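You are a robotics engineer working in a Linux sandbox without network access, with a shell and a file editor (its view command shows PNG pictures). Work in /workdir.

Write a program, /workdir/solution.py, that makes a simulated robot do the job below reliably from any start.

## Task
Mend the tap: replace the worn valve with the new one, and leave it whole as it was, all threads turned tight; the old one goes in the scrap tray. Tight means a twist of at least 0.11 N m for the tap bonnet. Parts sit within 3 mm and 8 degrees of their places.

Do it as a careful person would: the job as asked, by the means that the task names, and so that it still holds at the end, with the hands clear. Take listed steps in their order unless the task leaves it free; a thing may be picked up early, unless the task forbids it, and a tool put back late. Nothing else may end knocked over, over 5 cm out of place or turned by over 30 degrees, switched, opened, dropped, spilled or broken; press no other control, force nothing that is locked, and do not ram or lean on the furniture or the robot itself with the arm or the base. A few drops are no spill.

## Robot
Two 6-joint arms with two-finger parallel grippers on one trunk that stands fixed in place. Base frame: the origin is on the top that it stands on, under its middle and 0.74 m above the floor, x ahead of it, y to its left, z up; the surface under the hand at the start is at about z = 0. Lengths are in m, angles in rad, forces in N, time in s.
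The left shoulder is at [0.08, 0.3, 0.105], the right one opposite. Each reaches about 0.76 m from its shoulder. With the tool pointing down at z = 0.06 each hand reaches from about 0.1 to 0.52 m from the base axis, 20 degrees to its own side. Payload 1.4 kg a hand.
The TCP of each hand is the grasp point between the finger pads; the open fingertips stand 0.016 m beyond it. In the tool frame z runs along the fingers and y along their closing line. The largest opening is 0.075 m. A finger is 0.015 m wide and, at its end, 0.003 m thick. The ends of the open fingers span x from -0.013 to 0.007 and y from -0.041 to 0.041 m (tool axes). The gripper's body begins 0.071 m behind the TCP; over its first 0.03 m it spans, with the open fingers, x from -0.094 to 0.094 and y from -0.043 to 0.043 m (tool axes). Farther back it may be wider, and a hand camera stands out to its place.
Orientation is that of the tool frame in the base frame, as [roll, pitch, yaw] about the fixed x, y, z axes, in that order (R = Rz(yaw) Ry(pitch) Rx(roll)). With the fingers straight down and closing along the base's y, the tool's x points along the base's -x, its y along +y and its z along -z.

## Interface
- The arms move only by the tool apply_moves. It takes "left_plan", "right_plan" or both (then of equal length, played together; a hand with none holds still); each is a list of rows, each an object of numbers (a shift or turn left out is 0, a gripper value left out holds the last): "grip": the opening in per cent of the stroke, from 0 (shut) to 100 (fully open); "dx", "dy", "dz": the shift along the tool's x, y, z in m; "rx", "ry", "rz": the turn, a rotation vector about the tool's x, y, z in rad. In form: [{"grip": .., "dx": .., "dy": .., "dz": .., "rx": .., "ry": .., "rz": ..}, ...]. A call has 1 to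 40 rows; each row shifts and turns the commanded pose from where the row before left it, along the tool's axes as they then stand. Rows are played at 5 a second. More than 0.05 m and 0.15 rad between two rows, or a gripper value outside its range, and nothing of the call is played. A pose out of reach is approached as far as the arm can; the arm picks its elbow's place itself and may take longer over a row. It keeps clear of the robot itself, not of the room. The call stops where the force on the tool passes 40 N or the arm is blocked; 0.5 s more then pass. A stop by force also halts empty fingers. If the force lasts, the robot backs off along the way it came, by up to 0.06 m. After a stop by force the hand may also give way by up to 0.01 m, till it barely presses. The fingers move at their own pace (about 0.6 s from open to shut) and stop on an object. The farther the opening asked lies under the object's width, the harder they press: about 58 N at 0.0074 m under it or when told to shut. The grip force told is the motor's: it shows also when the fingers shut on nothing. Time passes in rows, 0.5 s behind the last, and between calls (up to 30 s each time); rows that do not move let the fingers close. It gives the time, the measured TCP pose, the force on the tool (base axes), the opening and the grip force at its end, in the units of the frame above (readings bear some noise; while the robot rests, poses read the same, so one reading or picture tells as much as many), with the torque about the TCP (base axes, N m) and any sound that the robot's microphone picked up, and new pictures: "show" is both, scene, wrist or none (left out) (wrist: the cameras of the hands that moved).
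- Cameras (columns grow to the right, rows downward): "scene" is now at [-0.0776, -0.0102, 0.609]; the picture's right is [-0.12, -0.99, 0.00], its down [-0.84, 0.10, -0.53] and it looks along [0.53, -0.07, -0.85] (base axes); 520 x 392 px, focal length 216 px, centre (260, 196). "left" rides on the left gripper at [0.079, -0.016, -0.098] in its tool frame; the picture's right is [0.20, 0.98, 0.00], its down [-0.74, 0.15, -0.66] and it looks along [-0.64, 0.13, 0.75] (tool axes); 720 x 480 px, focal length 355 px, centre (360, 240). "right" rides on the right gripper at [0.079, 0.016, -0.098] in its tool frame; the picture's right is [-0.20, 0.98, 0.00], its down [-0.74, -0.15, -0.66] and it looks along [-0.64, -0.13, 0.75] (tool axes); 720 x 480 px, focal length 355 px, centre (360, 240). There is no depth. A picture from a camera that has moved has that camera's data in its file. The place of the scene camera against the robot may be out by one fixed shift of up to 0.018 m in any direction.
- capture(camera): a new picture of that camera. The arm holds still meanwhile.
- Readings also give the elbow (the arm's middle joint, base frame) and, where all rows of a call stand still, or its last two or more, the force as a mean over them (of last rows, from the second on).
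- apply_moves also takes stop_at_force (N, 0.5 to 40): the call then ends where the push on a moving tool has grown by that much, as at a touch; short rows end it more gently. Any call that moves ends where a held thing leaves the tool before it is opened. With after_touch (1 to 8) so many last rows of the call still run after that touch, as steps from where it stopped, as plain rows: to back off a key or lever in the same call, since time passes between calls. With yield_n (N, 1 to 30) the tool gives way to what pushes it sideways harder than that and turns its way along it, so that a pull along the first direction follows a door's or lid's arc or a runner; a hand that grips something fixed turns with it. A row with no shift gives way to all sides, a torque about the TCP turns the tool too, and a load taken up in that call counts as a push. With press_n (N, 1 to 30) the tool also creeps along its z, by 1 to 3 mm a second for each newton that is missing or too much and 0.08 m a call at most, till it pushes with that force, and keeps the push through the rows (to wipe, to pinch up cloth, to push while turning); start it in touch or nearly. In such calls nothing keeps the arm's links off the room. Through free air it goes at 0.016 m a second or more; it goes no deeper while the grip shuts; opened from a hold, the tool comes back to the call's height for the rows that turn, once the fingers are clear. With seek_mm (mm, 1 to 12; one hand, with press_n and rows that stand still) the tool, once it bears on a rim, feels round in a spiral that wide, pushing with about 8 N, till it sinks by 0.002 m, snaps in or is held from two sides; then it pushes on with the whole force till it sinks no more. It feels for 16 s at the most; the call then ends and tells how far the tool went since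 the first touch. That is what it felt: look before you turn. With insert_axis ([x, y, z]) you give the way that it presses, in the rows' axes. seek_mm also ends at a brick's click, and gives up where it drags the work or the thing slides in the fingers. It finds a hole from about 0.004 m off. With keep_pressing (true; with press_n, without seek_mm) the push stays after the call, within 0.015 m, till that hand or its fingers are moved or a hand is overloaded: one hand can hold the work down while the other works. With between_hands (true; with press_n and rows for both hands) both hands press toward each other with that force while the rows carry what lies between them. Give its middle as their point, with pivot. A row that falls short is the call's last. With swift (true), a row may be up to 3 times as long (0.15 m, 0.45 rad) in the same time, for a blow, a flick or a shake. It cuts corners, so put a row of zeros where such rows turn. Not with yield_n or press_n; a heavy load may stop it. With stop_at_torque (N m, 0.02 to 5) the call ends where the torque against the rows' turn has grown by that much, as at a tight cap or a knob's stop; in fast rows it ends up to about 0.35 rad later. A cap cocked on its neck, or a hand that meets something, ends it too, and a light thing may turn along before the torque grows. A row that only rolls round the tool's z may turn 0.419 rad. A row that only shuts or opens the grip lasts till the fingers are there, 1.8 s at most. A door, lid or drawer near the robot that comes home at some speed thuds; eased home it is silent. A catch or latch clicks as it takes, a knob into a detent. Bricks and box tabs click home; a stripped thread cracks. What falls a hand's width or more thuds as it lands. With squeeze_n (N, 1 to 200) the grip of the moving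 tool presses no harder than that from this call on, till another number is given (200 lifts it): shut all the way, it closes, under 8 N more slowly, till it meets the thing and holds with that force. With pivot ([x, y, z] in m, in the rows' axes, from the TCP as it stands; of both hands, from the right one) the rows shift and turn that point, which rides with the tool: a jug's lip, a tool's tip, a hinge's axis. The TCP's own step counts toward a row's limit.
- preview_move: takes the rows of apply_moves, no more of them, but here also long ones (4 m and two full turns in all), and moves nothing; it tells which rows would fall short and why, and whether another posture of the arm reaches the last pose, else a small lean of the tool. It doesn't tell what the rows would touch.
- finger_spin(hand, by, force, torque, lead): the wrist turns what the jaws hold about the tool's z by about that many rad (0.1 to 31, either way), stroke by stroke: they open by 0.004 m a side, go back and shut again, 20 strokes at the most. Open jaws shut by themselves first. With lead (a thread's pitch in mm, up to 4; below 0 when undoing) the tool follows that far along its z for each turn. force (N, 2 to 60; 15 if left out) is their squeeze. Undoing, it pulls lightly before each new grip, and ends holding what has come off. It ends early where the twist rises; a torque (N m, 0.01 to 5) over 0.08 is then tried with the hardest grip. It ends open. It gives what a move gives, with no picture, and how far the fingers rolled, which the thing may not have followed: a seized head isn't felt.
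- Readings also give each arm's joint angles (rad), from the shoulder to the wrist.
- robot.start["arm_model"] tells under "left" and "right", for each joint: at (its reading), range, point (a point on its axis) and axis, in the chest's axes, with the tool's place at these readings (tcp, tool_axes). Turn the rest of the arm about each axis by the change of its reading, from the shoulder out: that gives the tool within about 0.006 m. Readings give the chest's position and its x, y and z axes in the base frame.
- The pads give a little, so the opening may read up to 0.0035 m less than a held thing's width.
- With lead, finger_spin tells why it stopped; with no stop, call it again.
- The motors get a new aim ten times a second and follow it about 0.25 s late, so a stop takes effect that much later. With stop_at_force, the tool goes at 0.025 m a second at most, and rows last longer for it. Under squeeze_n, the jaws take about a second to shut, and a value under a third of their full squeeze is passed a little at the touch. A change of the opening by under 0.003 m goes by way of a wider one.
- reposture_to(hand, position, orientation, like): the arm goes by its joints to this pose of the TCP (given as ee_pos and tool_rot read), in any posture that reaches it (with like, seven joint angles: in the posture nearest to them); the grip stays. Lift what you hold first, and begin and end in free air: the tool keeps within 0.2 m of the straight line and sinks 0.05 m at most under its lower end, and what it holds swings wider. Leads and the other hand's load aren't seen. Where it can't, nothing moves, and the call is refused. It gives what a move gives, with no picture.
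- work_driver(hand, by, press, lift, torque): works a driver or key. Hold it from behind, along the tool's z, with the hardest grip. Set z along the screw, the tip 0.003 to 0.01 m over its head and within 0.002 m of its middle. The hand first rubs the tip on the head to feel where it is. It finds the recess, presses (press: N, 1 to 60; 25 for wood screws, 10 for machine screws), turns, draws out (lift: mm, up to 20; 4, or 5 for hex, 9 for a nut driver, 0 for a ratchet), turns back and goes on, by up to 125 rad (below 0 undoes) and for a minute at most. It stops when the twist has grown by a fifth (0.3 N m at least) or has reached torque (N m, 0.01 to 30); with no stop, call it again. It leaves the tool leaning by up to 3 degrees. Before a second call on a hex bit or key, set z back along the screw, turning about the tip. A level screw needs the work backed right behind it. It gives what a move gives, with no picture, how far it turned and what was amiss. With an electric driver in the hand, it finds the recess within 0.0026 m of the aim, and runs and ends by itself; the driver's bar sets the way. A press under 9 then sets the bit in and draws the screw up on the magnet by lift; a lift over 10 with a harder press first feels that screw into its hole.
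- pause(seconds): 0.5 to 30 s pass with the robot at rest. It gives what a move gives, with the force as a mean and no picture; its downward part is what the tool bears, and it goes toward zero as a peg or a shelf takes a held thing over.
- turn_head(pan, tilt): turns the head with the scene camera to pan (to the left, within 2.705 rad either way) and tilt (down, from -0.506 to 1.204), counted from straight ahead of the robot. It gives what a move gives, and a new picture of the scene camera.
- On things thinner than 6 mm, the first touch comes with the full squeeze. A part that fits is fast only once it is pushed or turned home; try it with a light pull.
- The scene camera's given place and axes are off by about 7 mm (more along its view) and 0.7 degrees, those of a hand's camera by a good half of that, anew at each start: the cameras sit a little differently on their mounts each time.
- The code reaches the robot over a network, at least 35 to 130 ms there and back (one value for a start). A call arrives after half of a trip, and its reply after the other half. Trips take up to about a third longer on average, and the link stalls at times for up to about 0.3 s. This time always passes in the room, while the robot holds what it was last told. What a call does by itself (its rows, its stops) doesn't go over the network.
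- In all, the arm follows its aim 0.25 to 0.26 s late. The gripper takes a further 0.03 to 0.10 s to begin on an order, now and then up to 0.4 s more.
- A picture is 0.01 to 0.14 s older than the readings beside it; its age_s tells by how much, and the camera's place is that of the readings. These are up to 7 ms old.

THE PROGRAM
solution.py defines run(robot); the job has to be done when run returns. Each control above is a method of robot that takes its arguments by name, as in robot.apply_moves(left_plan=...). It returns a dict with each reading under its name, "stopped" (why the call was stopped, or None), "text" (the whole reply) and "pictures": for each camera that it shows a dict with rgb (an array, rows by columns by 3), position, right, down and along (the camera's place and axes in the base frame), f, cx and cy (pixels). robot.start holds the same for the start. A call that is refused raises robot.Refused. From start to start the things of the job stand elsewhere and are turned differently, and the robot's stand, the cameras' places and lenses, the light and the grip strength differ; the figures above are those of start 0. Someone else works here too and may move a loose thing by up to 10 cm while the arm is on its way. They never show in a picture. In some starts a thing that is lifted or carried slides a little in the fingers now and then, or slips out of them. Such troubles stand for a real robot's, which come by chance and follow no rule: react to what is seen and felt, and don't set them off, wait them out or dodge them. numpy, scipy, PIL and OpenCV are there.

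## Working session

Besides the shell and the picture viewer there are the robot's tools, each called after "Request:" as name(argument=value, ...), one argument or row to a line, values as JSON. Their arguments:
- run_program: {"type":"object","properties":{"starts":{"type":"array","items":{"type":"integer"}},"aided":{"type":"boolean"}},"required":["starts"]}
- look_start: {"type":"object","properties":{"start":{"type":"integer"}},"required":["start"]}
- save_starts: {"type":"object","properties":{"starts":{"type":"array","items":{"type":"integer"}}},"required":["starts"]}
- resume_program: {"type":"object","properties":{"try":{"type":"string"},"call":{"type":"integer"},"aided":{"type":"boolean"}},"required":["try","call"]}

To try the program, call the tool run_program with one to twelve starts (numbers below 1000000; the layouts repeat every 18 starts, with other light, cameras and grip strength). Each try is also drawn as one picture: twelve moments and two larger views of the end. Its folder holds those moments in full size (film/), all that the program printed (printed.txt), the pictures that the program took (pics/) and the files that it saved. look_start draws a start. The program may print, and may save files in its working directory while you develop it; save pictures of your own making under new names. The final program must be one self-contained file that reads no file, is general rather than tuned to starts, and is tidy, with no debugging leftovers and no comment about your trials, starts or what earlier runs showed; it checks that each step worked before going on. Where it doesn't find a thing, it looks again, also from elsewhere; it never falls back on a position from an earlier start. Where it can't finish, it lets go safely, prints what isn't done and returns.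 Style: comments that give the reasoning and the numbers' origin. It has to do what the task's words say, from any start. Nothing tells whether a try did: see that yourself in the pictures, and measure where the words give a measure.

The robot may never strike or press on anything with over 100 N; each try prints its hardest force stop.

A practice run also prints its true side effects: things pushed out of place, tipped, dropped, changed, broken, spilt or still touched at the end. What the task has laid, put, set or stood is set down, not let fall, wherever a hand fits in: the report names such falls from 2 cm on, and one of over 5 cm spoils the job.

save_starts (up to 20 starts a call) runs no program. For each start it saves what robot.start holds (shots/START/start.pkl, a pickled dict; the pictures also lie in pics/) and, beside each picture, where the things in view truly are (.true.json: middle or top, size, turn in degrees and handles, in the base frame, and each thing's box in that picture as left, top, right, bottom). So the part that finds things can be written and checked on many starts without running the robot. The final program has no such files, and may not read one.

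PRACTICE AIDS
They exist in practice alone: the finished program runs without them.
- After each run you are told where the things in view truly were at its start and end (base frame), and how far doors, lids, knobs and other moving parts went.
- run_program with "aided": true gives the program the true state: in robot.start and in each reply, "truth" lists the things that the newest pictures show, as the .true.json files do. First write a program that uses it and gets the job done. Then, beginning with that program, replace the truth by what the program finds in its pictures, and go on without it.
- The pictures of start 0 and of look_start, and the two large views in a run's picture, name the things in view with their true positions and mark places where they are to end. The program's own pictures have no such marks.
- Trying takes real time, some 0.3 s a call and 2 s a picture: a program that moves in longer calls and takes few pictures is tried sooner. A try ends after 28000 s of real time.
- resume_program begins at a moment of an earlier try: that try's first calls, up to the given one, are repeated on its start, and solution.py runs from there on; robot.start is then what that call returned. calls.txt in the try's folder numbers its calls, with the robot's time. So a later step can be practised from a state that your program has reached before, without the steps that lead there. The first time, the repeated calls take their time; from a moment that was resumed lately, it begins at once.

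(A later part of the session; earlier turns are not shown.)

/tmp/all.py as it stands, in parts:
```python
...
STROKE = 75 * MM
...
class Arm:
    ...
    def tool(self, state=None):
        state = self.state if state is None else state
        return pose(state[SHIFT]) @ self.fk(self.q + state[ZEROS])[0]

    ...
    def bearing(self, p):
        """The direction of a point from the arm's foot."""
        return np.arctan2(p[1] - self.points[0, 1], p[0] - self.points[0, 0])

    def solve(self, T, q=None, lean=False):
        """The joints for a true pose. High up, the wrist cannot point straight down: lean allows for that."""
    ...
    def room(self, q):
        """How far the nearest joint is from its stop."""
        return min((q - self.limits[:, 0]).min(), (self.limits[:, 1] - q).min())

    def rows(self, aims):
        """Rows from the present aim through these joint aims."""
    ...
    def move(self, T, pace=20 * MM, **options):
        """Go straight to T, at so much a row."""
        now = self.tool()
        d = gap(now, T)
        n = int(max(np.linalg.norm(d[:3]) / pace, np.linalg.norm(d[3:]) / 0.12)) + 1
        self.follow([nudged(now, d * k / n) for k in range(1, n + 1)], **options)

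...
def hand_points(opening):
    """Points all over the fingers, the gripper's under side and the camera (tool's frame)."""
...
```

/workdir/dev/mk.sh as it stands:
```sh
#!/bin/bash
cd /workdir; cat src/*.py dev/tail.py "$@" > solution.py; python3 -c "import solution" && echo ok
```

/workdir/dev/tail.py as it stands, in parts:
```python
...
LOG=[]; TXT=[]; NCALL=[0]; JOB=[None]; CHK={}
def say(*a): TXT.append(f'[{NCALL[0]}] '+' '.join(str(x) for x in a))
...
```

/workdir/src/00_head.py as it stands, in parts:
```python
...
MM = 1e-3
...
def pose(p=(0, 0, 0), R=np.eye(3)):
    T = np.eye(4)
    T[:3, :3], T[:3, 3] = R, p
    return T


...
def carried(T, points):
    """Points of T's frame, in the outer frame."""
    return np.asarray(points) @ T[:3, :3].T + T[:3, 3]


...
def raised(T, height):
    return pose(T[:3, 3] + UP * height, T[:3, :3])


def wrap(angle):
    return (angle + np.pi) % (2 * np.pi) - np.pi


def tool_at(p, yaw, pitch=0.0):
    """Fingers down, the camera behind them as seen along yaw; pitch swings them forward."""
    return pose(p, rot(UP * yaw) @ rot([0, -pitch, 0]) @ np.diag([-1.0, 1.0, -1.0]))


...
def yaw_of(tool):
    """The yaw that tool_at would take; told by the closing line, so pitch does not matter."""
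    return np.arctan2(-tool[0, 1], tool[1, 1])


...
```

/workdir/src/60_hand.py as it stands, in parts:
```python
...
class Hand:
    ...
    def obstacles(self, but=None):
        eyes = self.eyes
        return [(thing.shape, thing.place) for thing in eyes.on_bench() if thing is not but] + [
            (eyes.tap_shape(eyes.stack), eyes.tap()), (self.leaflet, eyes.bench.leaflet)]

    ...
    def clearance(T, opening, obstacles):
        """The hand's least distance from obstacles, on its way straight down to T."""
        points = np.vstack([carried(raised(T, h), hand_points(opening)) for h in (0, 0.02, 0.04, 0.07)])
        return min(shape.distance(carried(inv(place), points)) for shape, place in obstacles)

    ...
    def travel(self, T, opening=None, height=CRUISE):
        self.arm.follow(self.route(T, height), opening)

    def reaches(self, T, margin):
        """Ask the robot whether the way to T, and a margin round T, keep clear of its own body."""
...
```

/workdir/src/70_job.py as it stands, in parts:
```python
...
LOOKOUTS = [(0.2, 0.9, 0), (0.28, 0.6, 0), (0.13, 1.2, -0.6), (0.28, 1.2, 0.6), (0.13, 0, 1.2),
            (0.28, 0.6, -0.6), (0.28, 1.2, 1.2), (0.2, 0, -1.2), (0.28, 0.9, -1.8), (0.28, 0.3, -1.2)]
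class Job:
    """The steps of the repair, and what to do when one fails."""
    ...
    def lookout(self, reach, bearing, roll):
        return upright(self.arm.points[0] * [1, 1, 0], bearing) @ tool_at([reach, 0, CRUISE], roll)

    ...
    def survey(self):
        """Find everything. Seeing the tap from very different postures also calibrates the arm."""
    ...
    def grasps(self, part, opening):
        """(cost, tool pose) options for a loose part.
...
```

```bash
cd /workdir && for s in 5404 8107; do echo == $s; ls runs/027_start$s/pics | grep right.png | sed 's/_right.png//' | tr '\n' ' '; echo; cat runs/027_start$s/printed.txt | cut -c1-150; done; cat runs/027_start5404/pics/004_right.json | head -c 700; echo; sed -n '14,34p' runs/027_start5404/calls.txt | tr '\n' ';'; echo; cat dev/lg.py; cat dev/mont.py; ls runs/027_start5404/film
```

```text
== 5404
000 002 004 007 009 012 014 017 021 027 030 038 040 043 045 048 050 053 055 058 060 063 066 068 072 074 077 079 081 084 086 089 091 094 096 099 101 104 107 109 111 114 116 119 121 123 126 128 130 133 136 180 184 186 194 198 206 209 211 220 223 229 232 234 241 246 248 250 256 258 260 274 278 280 283 285 287 289 291 294 296 298 300 302 309 311 313 330 334 337 344 346 348 350 352 355 357 359 361 363 365 371 373 375 392 395 399 406 408 410 415 417 419 421 424 426 438 440 442 444 460 462 465 485 487 489 491 493 521 523 525 
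Trying again, since a move ended early: stopped in row 9 (right hand): the held thing left the tool; the commanded pose is now the measured one.
Trying again, since the lever was not found.
Trying again, since the lever was not found.
Trying again, since the spring was not where it had been.
Trying again, since the spring is held awkwardly.
Trying again, since the spring is held awkwardly.
Trying again, since the spring was not where it had been.
Trying again, since the spring was not where it had been.
Trying again, since the spring was not where it had been.
Trying again, since the spring was not where it had been.
Stopped, since the fingers missed the spring. Not done: install the spring, install the bonnet, install the lever
== 8107
000 002 004 007 009 012 015 017 021 027 030 033 042 046 103 1059 106 109 116 120 125 129 131 139 142 148 152 154 163 172 174 177 180 186 188 191 193 316 440 563 687 811 935 
Trying again, since a move ended early: stopped in row 8 (right hand): the held thing left the tool; the commanded pose is now the measured one.
Trying again, since the new valve is out of reach.
Trying again, since the new valve is out of reach.
Trying again, since the new valve is out of reach.
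Trying again, since the new valve is out of reach.
Trying again, since the new valve is out of reach.
Trying again, since the new valve is out of reach.
Stopped, since the new valve is out of reach. Not done: install the new valve, install the spring, install the bonnet, install the lever
{"position": [0.1045, -0.2061, 0.2801], "right": [-0.6948, 0.7186, 0.0287], "down": [0.5093, 0.4635, 0.7251], "along": [0.5077, 0.5184, -0.6881], "f": 355.1, "cx": 360.0, "cy": 240.0, "age_s": 0.04}
14 28.8 s capture;15 35.1 s apply_moves;16 36.1 s apply_moves;17 36.1 s capture;18 37.4 s apply_moves;19 38.5 s apply_moves;20 40.3 s apply_moves;21 41.2 s apply_moves;22 41.3 s capture;23 41.7 s preview_move;24 43.4 s apply_moves;25 43.5 s capture;26 46.4 s apply_moves;27 47.1 s apply_moves;28 48.3 s apply_moves;29 50.4 s apply_moves;30 52.2 s apply_moves;31 52.3 s capture;32 55.0 s apply_moves;33 55.0 s capture;34 59.3 s apply_moves;
import sys,glob,pickle,time,json,os
sys.path.insert(0,'/workdir/dev')
exec(''.join(open(f).read() for f in sorted(glob.glob('/workdir/src/*.py'))))
import vz
np.set_printoptions(precision=1, suppress=True, linewidth=220)
class R: pass
class Run:
    def __init__(s,name):
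        s.dir=f'/workdir/runs/{name}'; d=pickle.load(open(s.dir+'/log.pkl','rb')); s.start,s.log,s.chk=d['start'],[None]+d['log'],d['chk']
        r=R(); r.start=s.start; s.arm=Arm(r)
    def at(s,k,after=False):
        "arm as at reply k (state before that reply was used)"
        name,kw,o,info=s.log[k]; a=s.arm
        if 'q' in info: a.q=info['q'].copy(); a.state=info['state'].copy(); a.width=info['width']; a.aim=info['aim']
        if after and k+1<len(s.log): a.state=s.log[k+1][3]['state'].copy()
        if 'right_ee_pos' in o: a.read(o)
        return a
    def pic(s,k,cam='right'):
        p=dict(s.log[k][2]['pictures'][cam]); p['rgb']=cv2.imdecode(np.frombuffer(p['rgb'],np.uint8),-1); return p
    def view(s,k):
        a=s.at(k,True); return View(s.pic(k),a.tool()@a.seat())
    def truth(s,k): return {t['name']:t for t in s.log[k][2].get('truth') or []}
    def pics(s): return [k for k in range(1,len(s.log)) if 'right' in s.log[k][2]['pictures']]
SH={'lever':lever_shape,'bonnet':bonnet_shape,'spring':spring_shape,'new valve':valve_shape,'worn valve':valve_shape}
def crop(v,shape,T,s=4,half=60,draw=True,label='',gain=1.3,extra=None):
    c=v.project(carried(T,np.vstack(shape.corners))); c=(c.min(0)+c.max(0))/2
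    x,y=np.clip(c.round().astype(int),half,[720-half,480-half]); box=(x-half,y-half,x+half,y+half)
    im=vz.zoom(v.rgb,box,s,gain,grid=0)
    if draw: vz.dots(im,box,s,v.edges(shape,T)[1],(255,0,0),1.3)
    if extra is not None: vz.dots(im,box,s,v.project(extra),(0,255,0),1.3)
    cv2.putText(im,label,(5,15),0,.5,(255,255,0)); return im
def job_at(r,k):
    "a Job with the knowledge it had when picture k came"
    class RB:
        start=r.start
        def turn_head(s,**kw): return {'pictures':{'scene':r.pic(1,'scene')}}
    if not hasattr(r,'job'): r.job=Job(RB())
    j=r.job; a=r.at(k); i=r.log[k][3]; cov=j.arm.cov
    j.arm.q,j.arm.state,j.arm.width=a.q.copy(),a.state.copy(),a.width
    by={t.name:t for t in j.eyes.parts+[j.tray]}
    for t in by.values(): t.place=i['places'].get(t.name)
    j.eyes.stack[:]=[by[n] for n in i['parts']]
    j.eyes.untouched=min(len(l[3]['parts']) for l in r.log[1:k+1] if 'parts' in l[3])
    j.eyes.held=i['held'] and by[i['held'][0]]
    if j.eyes.held: j.eyes.held.in_hand=j.eyes.held.gripped=i['held'][1]
    return j,j.eyes.aimed(View(r.pic(k),None))
import sys
from PIL import Image, ImageDraw
def mont(files,out,cols=2,scale=1.0,crop=None):
    ims=[]
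    for f in files:
        im=Image.open(f).convert('RGB')
        if crop: im=im.crop(crop)
        im=im.resize((int(im.width*scale),int(im.height*scale)),Image.BICUBIC)
        ImageDraw.Draw(im).text((3,3),'/'.join(f.split('/')[-3::2]),fill=(255,0,0)); ims.append(im)
    w=max(i.width for i in ims);h=max(i.height for i in ims)
    M=Image.new('RGB',(w*cols,h*((len(ims)+cols-1)//cols)))
    for i,im in enumerate(ims): M.paste(im,((i%cols)*w,(i//cols)*h))
    M.save(out)
if __name__=='__main__':
    out=sys.argv[1];cols=int(sys.argv[2]);scale=float(sys.argv[3]);crop=None if sys.argv[4]=='-' else tuple(map(int,sys.argv[4].split(',')))
    mont(sys.argv[5:],out,cols,scale,crop)
00_0s.png
01_24s.png
02_52s.png
03_93s.png
04_123s.png
05_159s.png
06_203s.png
07_258s.png
08_322s.png
09_462s.png
10_594s.png
11_702s.png
```

```bash
cd /workdir && p=runs/027_start5404/pics; python3 dev/mont.py /tmp/a.png 3 0.6 - $p/{021,027,030,038,040,043,045,048,136}_right.png; p=runs/027_start8107/pics;  python3 dev/mont.py /tmp/b.png 3 0.6 - $p/{177,180,186,188,191,193,316,440,1059}_right.png; sed -n '160,200p' runs/027_start8107/calls.txt | awk '{printf "%s %s %s;",$1,$2,substr($4,1,4)}'; echo; grep -c . runs/027_start8107/calls.txt
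```

```text
160 253.3 appl;161 253.3 capt;162 257.6 appl;163 257.7 capt;164 260.0 appl;165 260.0 capt;166 262.1 prev;167 262.2 prev;168 262.3 prev;169 262.3 prev;170 262.4 prev;171 262.4 prev;172 262.5 prev;173 262.6 prev;174 262.7 prev;175 262.8 prev;176 262.9 prev;177 262.9 prev;178 263.0 prev;179 263.1 prev;180 263.2 prev;181 263.3 prev;182 263.3 prev;183 263.4 prev;184 263.4 prev;185 263.5 prev;186 263.6 prev;187 263.6 prev;188 263.7 prev;189 263.8 prev;190 263.9 prev;191 264.0 prev;192 264.0 prev;193 264.1 prev;194 264.2 prev;195 264.3 prev;196 264.3 prev;197 264.4 prev;198 264.5 prev;199 264.5 prev;200 264.6 prev;
1027
```

View /tmp/a.png

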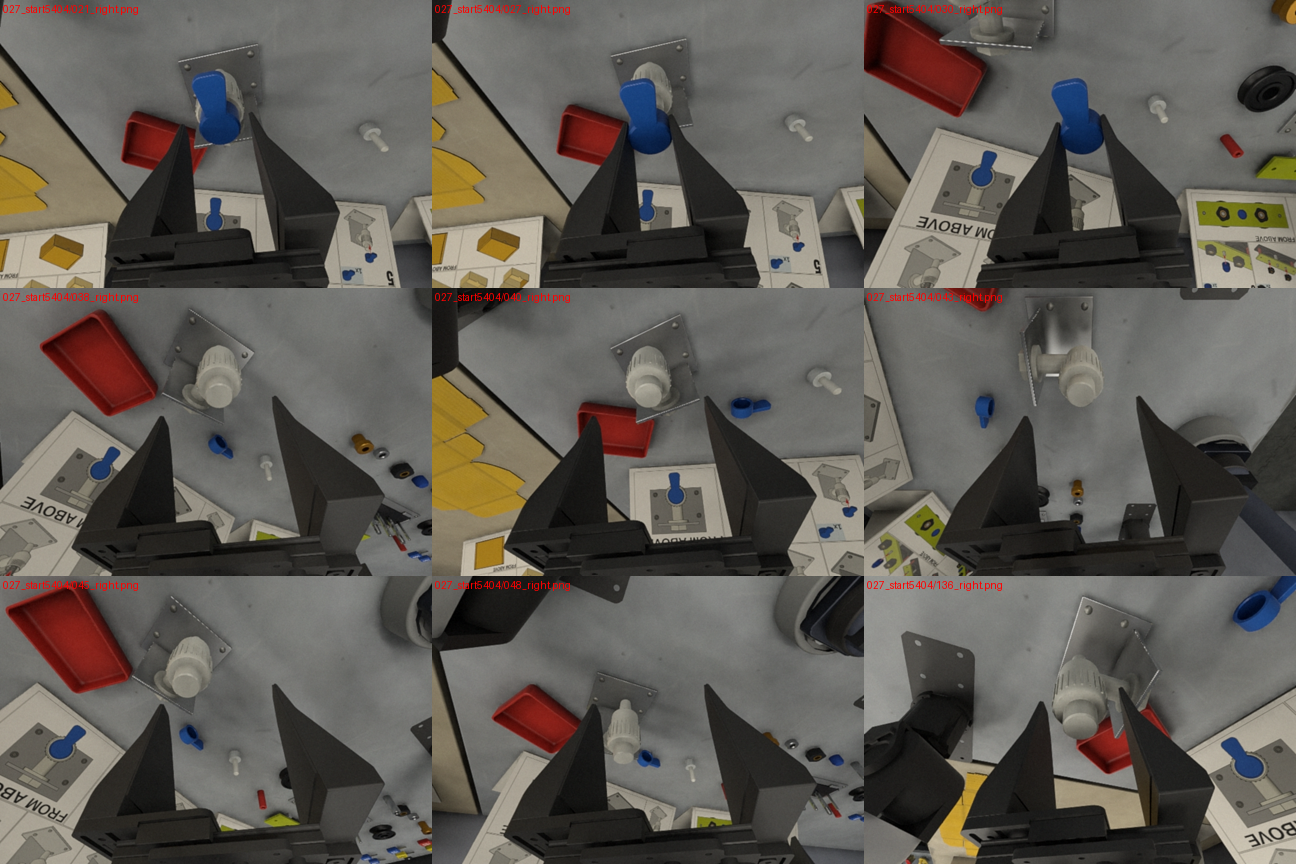

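View /tmp/b.png

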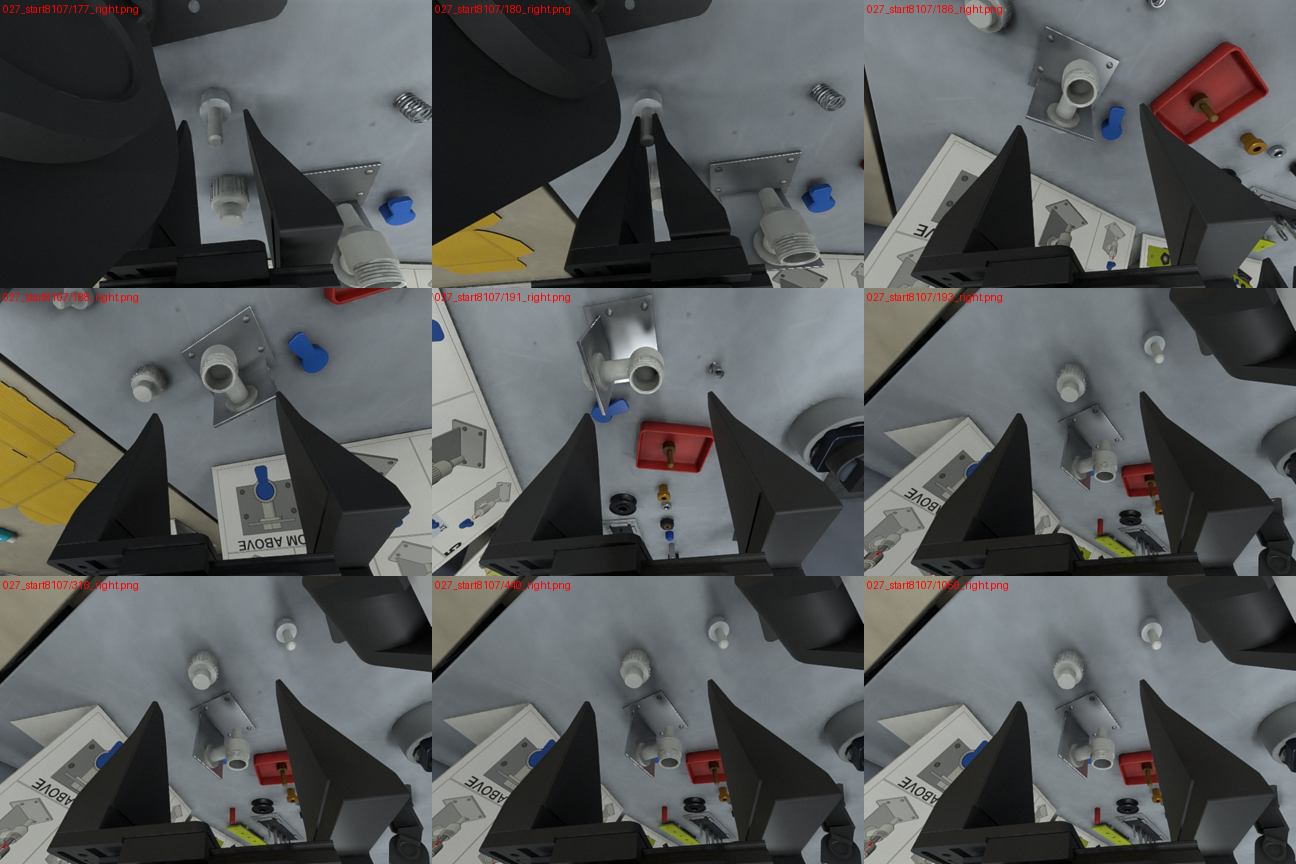

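```bash
cd /workdir && p=runs/027_start5404/pics; python3 dev/mont.py /tmp/a.png 4 0.45 - $p/{198,206,274,278,280,283,300,302,309,311,313,330,334,337,344,346,348,371,373,392}_right.png
```

```text
(no output)
```

View /tmp/a.png

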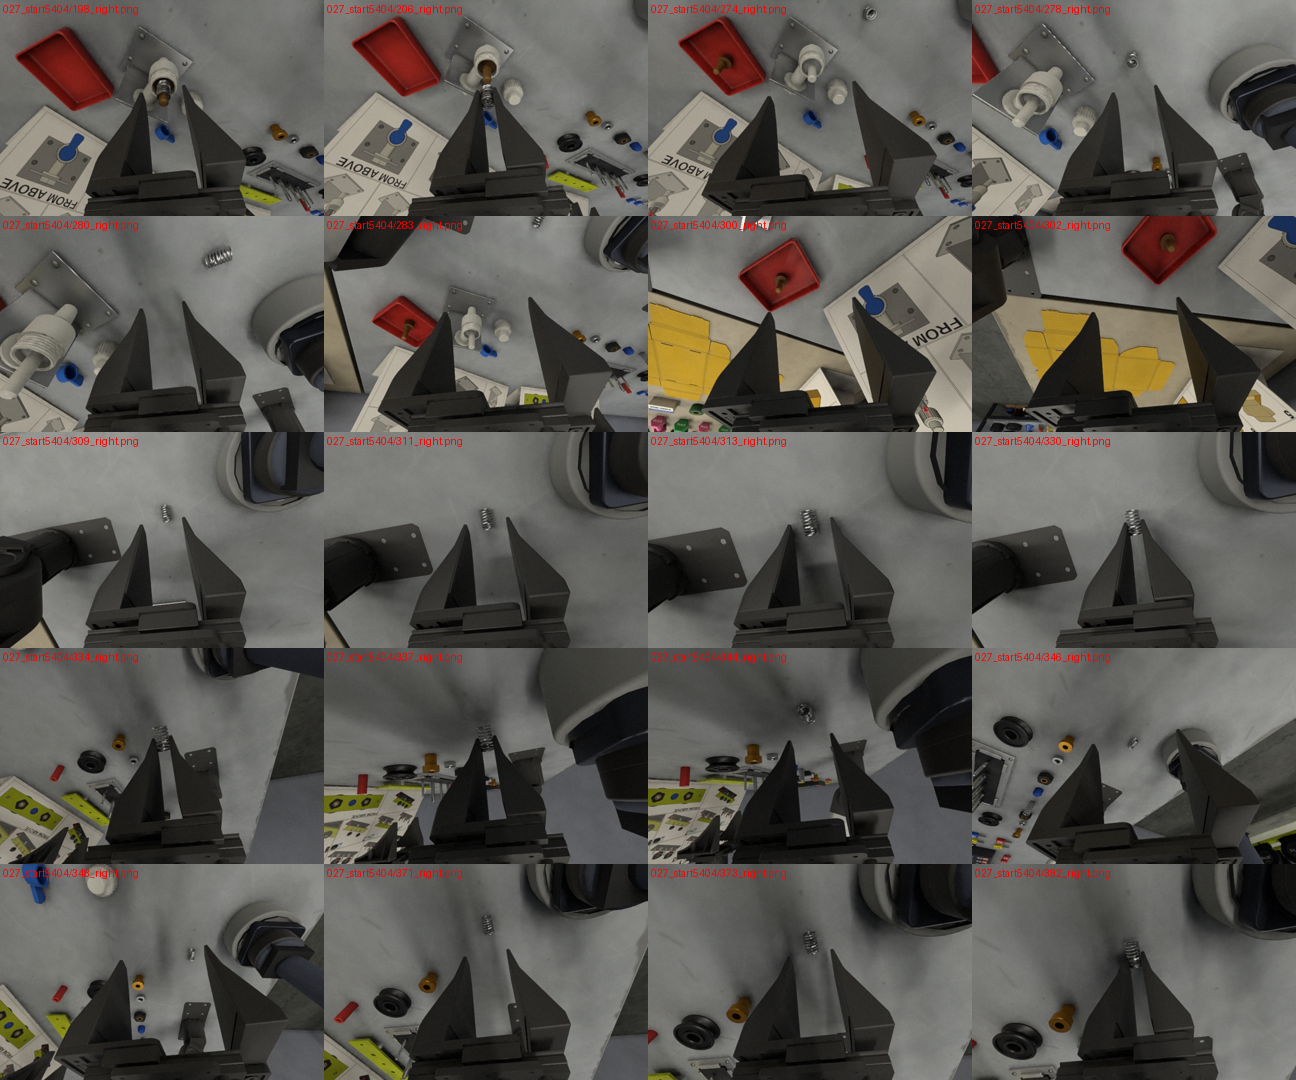

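```bash
cd /workdir && cat dev/x_drop2.py; cat > dev/x_reach.py <<'E'

def _mend(s):
    s.survey(); arm,hand,part=s.arm,s.hand,s.valve
    for shift,at in ((0,None),(-0.003,LOOKOUTS[-1]),(-0.012,LOOKOUTS[-1])):
        if at: hand.travel(s.lookout(*at),STROKE)
        place=part.place.copy(); part.place=pose([shift,0,0])@place
        say('SHIFT',shift,part.place[:3,3]*1000)
        obst=hand.obstacles(part); rows=[]
        for cost,T in s.grasps(part,part.opening):
            roll=wrap(yaw_of(T)-arm.bearing(T[:3,3])); 
            if abs(roll)<1.95 and arm.room(arm.solve(T))>0.03:
                clear=hand.clearance(T,part.opening,obst)
                if clear>4*MM: rows.append((cost-min(clear,15*MM)/(5*MM),roll,T))
        rows.sort(key=lambda r:r[0])
        for k,(c,roll,T) in enumerate(rows):
            ok=hand.reaches(T,0); txt=LOG[-1][2]['text']
            pitch=np.arcsin(T[:3,2]@[np.cos(yaw_of(T)),np.sin(yaw_of(T)),0])
            say(k,'%.2f roll %.2f pitch %.2f'%(c,roll,pitch),'OK' if ok else '--',len(LOG[-1][1]['right_plan']),'' if ok else txt[:230].replace('\n',' '))
        part.place=place
Job.mend=_mend
E
dev/mk.sh dev/x_reach.py
```

```text
# drop parts on the way, behind the program's back
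_DROP={}
_travel=Hand.travel
def _trav(s,T,opening=None,height=CRUISE):
    p=s.eyes.held
    if not _DROP:
        rng=np.random.default_rng(int(abs(s.arm.q[0])*1e7)); _DROP.update({'rng':rng,'worn valve':'scrap','new valve':'lead_in'})
        _DROP[['spring','bonnet'][rng.integers(2)]]=['park','lead_in'][rng.integers(2)]
    if p is not None and _DROP.get(p.name) in (_sys._getframe(1).f_code.co_name,_sys._getframe(2).f_code.co_name):
        route=s.route(T,height); up=[i for i,w in enumerate(route) if w[2,3]>=height-1e-6][0]
        tap=s.eyes.tap()[:3,3]
        far=[i for i in range(up,len(route)) if np.linalg.norm((route[i][:3,3]-tap-[.02,0,0])[:2])>.085]
        if far:
            k=far[_DROP['rng'].integers(len(far))] if p.name!='worn valve' else far[0]
            _DROP[p.name]=None
            s.arm.follow(route[:k+1]); s.arm.grip(p.width+6*MM); say('DROPPED',p.name,route[k][:3,3]*1000); s.arm.grip(0)
    _travel(s,T,opening,height)
Hand.travel=_trav
ok
```

Request:
run_program(
  starts=[8107],
  aided=true,
)

```text
start 8107: the program ran to its end; ended at 65 s after 282 calls; force stops 0; side effects: none; picture: runs/029_start8107/film.png
truly, at the start (base frame, m): new valve middle [0.139, -0.251, 0.024], turned -161.0 degrees; tap bonnet middle [0.246, -0.16, 0.104], turned -90.0 degrees; tap lever middle [0.233, -0.16, 0.12], turned -90.0 degrees; tap scrap top [0.23, 0.004, 0.004], turned 74.0 degrees; pulley frame middle [0.376, 0.36, 0.038], turned -90.0 degrees; cover plate middle [0.486, 0.36, 0.015], turned -90.0 degrees; cable guard middle [0.436, 0.16, 0.02], turned -90.0 degrees; rubber bumper middle [0.261, 0.325, 0.009], turned -90.0 degrees; star knob middle [0.261, 0.255, 0.009], turned -90.0 degrees; pulley wheel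 middle [0.346, 0.16, 0.01], turned -90.0 degrees; long spacer middle [0.261, 0.395, 0.02], turned -90.0 degrees; short spacer middle [0.256, 0.185, 0.005], turned -90.0 degrees; brass bush middle [0.256, 0.12, 0.014], turned -90.0 degrees; tap leaflet middle [0.578, -0.114, 0.133], turned -107.0 degrees; yellow mailer left lid wing middle [0.364, -0.533, 0.002], turned to 0.0 degrees (shut 90.0, open 0.0); pulley leaflet middle [0.665, 0.36, 0.133], turned -90.0 degrees
truly, at the end (base frame, m): new valve middle [0.139, -0.251, 0.024], turned -161.0 degrees; tap bonnet middle [0.246, -0.16, 0.104], turned -90.0 degrees; tap lever middle [0.233, -0.16, 0.12], turned -90.0 degrees; tap scrap top [0.23, 0.004, 0.004], turned 74.0 degrees; pulley frame middle [0.376, 0.36, 0.038], turned -90.0 degrees; cover plate middle [0.486, 0.36, 0.015], turned -90.0 degrees; cable guard middle [0.436, 0.16, 0.02], turned -90.0 degrees; rubber bumper middle [0.261, 0.325, 0.009], turned -90.0 degrees; star knob middle [0.261, 0.255, 0.009], turned -90.0 degrees; pulley wheel middle [0.346, 0.16, 0.01], turned -90.0 degrees; long spacer middle [0.261, 0.395, 0.02], turned -90.0 degrees; short spacer middle [0.256, 0.185, 0.005], turned -90.0 degrees; brass bush middle [0.256, 0.12, 0.014], turned -90.0 degrees; pulley leaflet middle [0.665, 0.36, 0.133], turned -90.0 degrees; tap leaflet middle [0.578, -0.114, 0.133], turned -107.0 degrees; scrap tray middle [0.23, 0.004, 0.013], turned 74.0 degrees
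truly, parts that move: yellow mailer left lid wing turns from 90 (shut) to 0 (open) degrees: 0 at the start, 0 to 0 on the way, 0 at the end; yellow mailer left inner wall turns from 90 (shut) to 0 (open) degrees: 0 at the start, 0 to 0 on the way, 0 at the end
```

```bash
cd /workdir && f=runs/029_start8107/log.txt; grep "SHIFT\| OK " $f | cut -c1-70 | awk '{printf "%s | ", $0} END{print ""}' | sed 's/\[[0-9]*\] //g'; grep -c roll $f; grep -- " -- " $f | sed -n '1p;2p;90p;91p;100p' | cut -c1-300
```

```text
SHIFT 0 [ 139.8 -254.4    0.2] | 1 -5.67 roll -0.53 pitch 0.00 OK 12  | 2 -5.63 roll -0.61 pitch 0.00 OK 12  | 22 -4.26 roll -0.59 pitch -0.25 OK 12  | 52 -3.23 roll -0.51 pitch -0.25 OK 12  | 76 -2.28 roll -0.58 pitch -0.50 OK 12  | 85 -1.77 roll -0.50 pitch -0.50 OK 12  | SHIFT -0.003 [ 136.8 -254.4    0.2] | 2 -5.66 roll -0.54 pitch 0.00 OK 9  | 52 -3.17 roll -0.53 pitch -0.25 OK 9  | 86 -1.71 roll -0.51 pitch -0.50 OK 9  | SHIFT -0.012 [ 127.8 -254.4    0.2] | 69 -2.45 roll -0.38 pitch -0.25 OK 9  | 
266
[15] 0 -5.71 roll 0.29 pitch 0.00 -- 10 right hand would fall short: row 6, 7, 8, 9, 10 (row 6: the arm would meet the robot's body; short by 0.014 m and 0.052 rad; no clear posture reaches the last pose from here)
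[18] 3 -5.55 roll 0.49 pitch 0.00 -- 9 right hand would fall short: row 6, 7, 8, 9 (row 6: the arm would meet the robot's body; short by 0.058 m and 0.0 rad; no clear posture reaches the last pose from here)
[112] 9 -5.32 roll -1.23 pitch 0.00 -- 9 right hand would fall short: row 3, 4, 5, 6, 7, 8, 9 (row 3: the arm would meet the robot's body; short by 0.006 m and 0.035 rad; no clear posture reaches the last pose from here)
[113] 10 -5.29 roll 1.28 pitch 0.00 -- 13 right hand would fall short: row 9, 10, 11, 12, 13 (row 9: the arm would meet the robot's body; short by 0.056 m and 0.349 rad; no clear posture reaches the last pose from here)
[122] 19 -4.36 roll -0.14 pitch 0.25 -- 9 right hand would fall short: row 5, 6, 7, 8, 9 (row 5: the arm would meet the robot's body; short by 0.01 m and 0.0 rad; no clear posture reaches the last pose from here; it does with the tool turned by [-0.454, -0.209, -0.122] ra
```

```bash
cd /workdir && cat > dev/x_lean.py <<'E'

def _mend(s):
    s.survey(); arm,hand=s.arm,s.hand
    spot=np.array([0.30,-0.08,0]); b=arm.bearing(spot)
    for opening,roll,pitches in ((0.036,1.4,(0,0.6,0.75,0.9,1.05,-0.5,-0.65,-0.8,-0.95)),(0.075,1.4,(0.9,-0.8))):
      for pitch in pitches:
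        T=tool_at(spot,b+roll,pitch); low=carried(T,hand_points(opening))[:,2].min()
        T=raised(T,-low)
        say('room',arm.room(arm.solve(T)),hand.reaches(T,0),hand.clearance(T,opening,hand.obstacles()))
        try:
            hand.travel(T,opening); arm.move(raised(T,0.04),pace=0.012); out=[]
            for h in np.arange(0.035,-0.04,-0.004):
                arm.move(raised(T,h),pace=0.002,free=False)
                over=arm.tool()[2,3]-T[2,3]
                if over>h+0.004: break
            t=arm.tool()
            say('LEAN open %.3f pitch %.2f (%.3f) tcp z %.1f, over model %.1f'%(opening,pitch,np.arccos(-t[2,2]),t[2,3]*1000,over*1000),arm.reply['right_ft_force'],np.array(arm.reply['right_ft_torque'])*10)
            arm.move(raised(T,0.05),pace=0.012)
        except Trouble: pass
    hand.travel(arm.tool())
Job.mend=_mend
E
dev/mk.sh dev/x_lean.py; grep -h -B3 "40 N\|force" runs/024_start*/log.txt | cut -c1-220 | head
```

```text
ok
[178] pick_up new valve t=302
[182]    see new valve 1 0.68 [ 1.9  1.   2.6 42.4 30.6 -6. ] [207.9 -36.8  12.6]
[184]    see new valve 1 0.59 [-1.8 -0.7  1.1 29.8 15.6  3.1] [207.1 -36.4  13. ]
[185]   ! apply_moves persist>install>pick_up>move>follow>play | stopped in row 3 (right hand): the force on the tool passed its limit at 40 N (the readings are from after the stop); the commanded pose is now the measure
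[185] TROUBLE a move ended early: stopped in row 3 (right hand): the force on the tool passed its limit at 40 N (the readings are from after the stop); the commanded pose is now the measured one
[185] free_hand new valve t=340
[186]   ! apply_moves persist>free_hand>_trav>travel>follow>play | None | stops so far: 1, the hardest at 40 N
[186] pick_up new valve t=342
[188]   ! apply_moves persist>install>pick_up>_trav>travel>follow>play | None | stops so far: 1, the hardest at 40 N
[189]   ! apply_moves persist>install>pick_up>move>follow>play | None | stops so far: 1, the hardest at 40 N
```

Request:
run_program(
  starts=[2],
  aided=true,
)

```text
start 2: the program ran to its end; ended at 260 s after 187 calls; force stops 0; side effects: none; picture: runs/030_start2/film.png
truly, at the start (base frame, m): new valve middle [0.163, -0.059, 0.024], turned -69.0 degrees; tap bonnet middle [0.146, -0.16, 0.104], turned -90.0 degrees; tap lever middle [0.133, -0.16, 0.12], turned -90.0 degrees; tap scrap top [0.235, -0.293, 0.004], turned -76.0 degrees; cover plate middle [0.386, 0.36, 0.015], turned -90.0 degrees; pulley frame middle [0.276, 0.36, 0.038], turned -90.0 degrees; pulley leaflet middle [0.565, 0.36, 0.133], turned -90.0 degrees; cable guard middle [0.336, 0.16, 0.02], turned -90.0 degrees; scrap tray middle [0.235, -0.293, 0.013], turned -76.0 degrees; tap leaflet middle [0.497, -0.109, 0.133], turned -80.0 degrees; pulley wheel middle [0.246, 0.16, 0.01], turned -90.0 degrees; rubber bumper middle [0.161, 0.325, 0.009], turned -90.0 degrees; star knob middle [0.161, 0.255, 0.009], turned -90.0 degrees; short spacer middle [0.156, 0.185, 0.005], turned -90.0 degrees; yellow mailer left lid wing middle [0.264, -0.533, 0.002], turned to 0.0 degrees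 (shut 90.0, open 0.0); brass bush middle [0.156, 0.12, 0.014], turned -90.0 degrees
truly, at the end (base frame, m): new valve middle [0.163, -0.059, 0.024], turned -69.0 degrees; tap bonnet middle [0.146, -0.16, 0.104], turned -90.0 degrees; tap lever middle [0.133, -0.16, 0.12], turned -90.0 degrees; tap scrap top [0.235, -0.293, 0.004], turned -76.0 degrees; cover plate middle [0.386, 0.36, 0.015], turned -90.0 degrees; pulley frame middle [0.276, 0.36, 0.038], turned -90.0 degrees; pulley leaflet middle [0.565, 0.36, 0.133], turned -90.0 degrees; cable guard middle [0.336, 0.16, 0.02], turned -90.0 degrees; tap leaflet middle [0.497, -0.109, 0.133], turned -80.0 degrees; pulley wheel middle [0.246, 0.16, 0.01], turned -90.0 degrees; rubber bumper middle [0.161, 0.325, 0.009], turned -90.0 degrees; star knob middle [0.161, 0.255, 0.009], turned -90.0 degrees; scrap tray middle [0.235, -0.293, 0.013], turned -76.0 degrees; brass bush middle [0.156, 0.12, 0.014], turned -90.0 degrees; short spacer middle [0.156, 0.185, 0.005], turned -90.0 degrees
truly, parts that move: yellow mailer left lid wing turns from 90 (shut) to 0 (open) degrees: 0 at the start, 0 to 0 on the way, 0 at the end; yellow mailer left inner wall turns from 90 (shut) to 0 (open) degrees: 0 at the start, 0 to 0 on the way, 0 at the end; yellow mailer left wall top turns from 90 (shut) to 0 (open) degrees: 0 at the start, 0 to 0 on the way, 0 at the end
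```

```bash
cd /workdir; ls; ls dev src; ls runs | tail -20; grep "LEAN\|room\|TROUBLE" runs/030_start2/log.txt | cut -c1-220; cat dev/x_lean.py
```

```text
dev
old
pics
runs
shots
solution.py
src
start0
dev:
V.pkl
am0.py
ba.py
bundle.py
cands.py
e1.py
e2.py
e3.py
e4.py
e5.py
e6.py
e7.py
e8.py
ed.py
fing.py
fing2.py
finger.pkl
geo.py
held.py
kfit.py
kfit2.py
kfit3.py
kfit4.py
kin.py
lg.py
lib0.py
lib1.py
mk.sh
mont.py
moves.py
off1.py
off2.py
show.sh
slides.py
sum.sh
t1.py
t2.py
t3.py
t4.py
t5.py
t6.py
t7.py
t8.py
tail.py
twist.py
vz.py
x1.py
x_drop1.py
x_drop2.py
x_lean.py
x_reach.py

src:
00_head.py
10_arm.py
20_shape.py
25_models.py
30_view.py
40_eyes.py
50_bench.py
60_hand.py
70_job.py
026_start606
026_start707
026_start808
026_start909
027_start10810
027_start11711
027_start1800
027_start2701
027_start3602
027_start4503
027_start5404
027_start6305
027_start7206
027_start8107
027_start9008
027_start9909
028_start5404
028_start8107
029_start8107
030_start2
[15] room 0.6039290805214849 True 0.040093952611110734
[28] LEAN open 0.036 pitch 0.00 (0.006) tcp z 17.3, over model 1.3 [-0.6, 0.4, 6.0] [-0.3  1.2  0.1]
[30] room 0.44486990448556574 True 0.03585668339507843
[43] LEAN open 0.036 pitch 0.60 (0.601) tcp z 17.8, over model 1.8 [1.0, -1.0, 5.2] [-0.9  0.9  0.5]
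[45] room 0.3453116052605316 True 0.03759126115790358
[58] LEAN open 0.036 pitch 0.75 (0.761) tcp z 17.1, over model 2.0 [1.6, -2.1, 5.0] [-0.3  1.3  1.1]
[60] room 0.22256769949071198 True 0.0380371679025823
[74] LEAN open 0.036 pitch 0.90 (0.904) tcp z 16.2, over model -4.9 [2.5, -0.3, 3.9] [-1.1  0.6  0.4]
[76] room 0.061354581679420095 True 0.03929484912021622
[91] LEAN open 0.036 pitch 1.05 (1.048) tcp z 34.5, over model -5.5 [0.1, -0.1, 6.5] [-9.7 -4.8 -0.4]
[93] room 0.4156325878298113 True 0.02541374509388098
[106] LEAN open 0.036 pitch -0.50 (0.497) tcp z 20.2, over model 2.4 [-1.7, 0.5, 3.3] [ 0.4  0.9 -0.5]
[108] room 0.32165064494003937 True 0.025793496640440318
[121] LEAN open 0.036 pitch -0.65 (0.651) tcp z 20.1, over model -0.9 [0.4, 1.5, 3.2] [0.1 0.2 0.3]
[123] room 0.17649616189305584 True 0.026285880920792253
[137] LEAN open 0.036 pitch -0.80 (0.802) tcp z 34.3, over model -1.7 [0.8, 0.3, 4.3] [4.9 2.1 0.2]
[139] room 0.0211405069163908 True 0.027087578922172985
[153] LEAN open 0.036 pitch -0.95 (0.950) tcp z 48.9, over model -1.4 [-1.7, 0.3, 5.3] [4.6 2.9 0.3]
[155] room 0.22256769949071198 True 0.03224962831351855
[169] LEAN open 0.075 pitch 0.90 (0.900) tcp z 16.7, over model -4.4 [0.4, -1.5, 4.0] [-1.1  1.5  1.2]
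[171] room 0.17649616189305584 True 0.016719314888783282
[185] LEAN open 0.075 pitch -0.80 (0.802) tcp z 34.0, over model -2.0 [0.1, 0.2, 4.1] [5.6 1.8 1.2]

def _mend(s):
    s.survey(); arm,hand=s.arm,s.hand
    spot=np.array([0.30,-0.08,0]); b=arm.bearing(spot)
    for opening,roll,pitches in ((0.036,1.4,(0,0.6,0.75,0.9,1.05,-0.5,-0.65,-0.8,-0.95)),(0.075,1.4,(0.9,-0.8))):
      for pitch in pitches:
        T=tool_at(spot,b+roll,pitch); low=carried(T,hand_points(opening))[:,2].min()
        T=raised(T,-low)
        say('room',arm.room(arm.solve(T)),hand.reaches(T,0),hand.clearance(T,opening,hand.obstacles()))
        try:
            hand.travel(T,opening); arm.move(raised(T,0.04),pace=0.012); out=[]
            for h in np.arange(0.035,-0.04,-0.004):
                arm.move(raised(T,h),pace=0.002,free=False)
                over=arm.tool()[2,3]-T[2,3]
                if over>h+0.004: break
            t=arm.tool()
            say('LEAN open %.3f pitch %.2f (%.3f) tcp z %.1f, over model %.1f'%(opening,pitch,np.arccos(-t[2,2]),t[2,3]*1000,over*1000),arm.reply['right_ft_force'],np.array(arm.reply['right_ft_torque'])*10)
            arm.move(raised(T,0.05),pace=0.012)
        except Trouble: pass
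    hand.travel(arm.tool())
Job.mend=_mend
```

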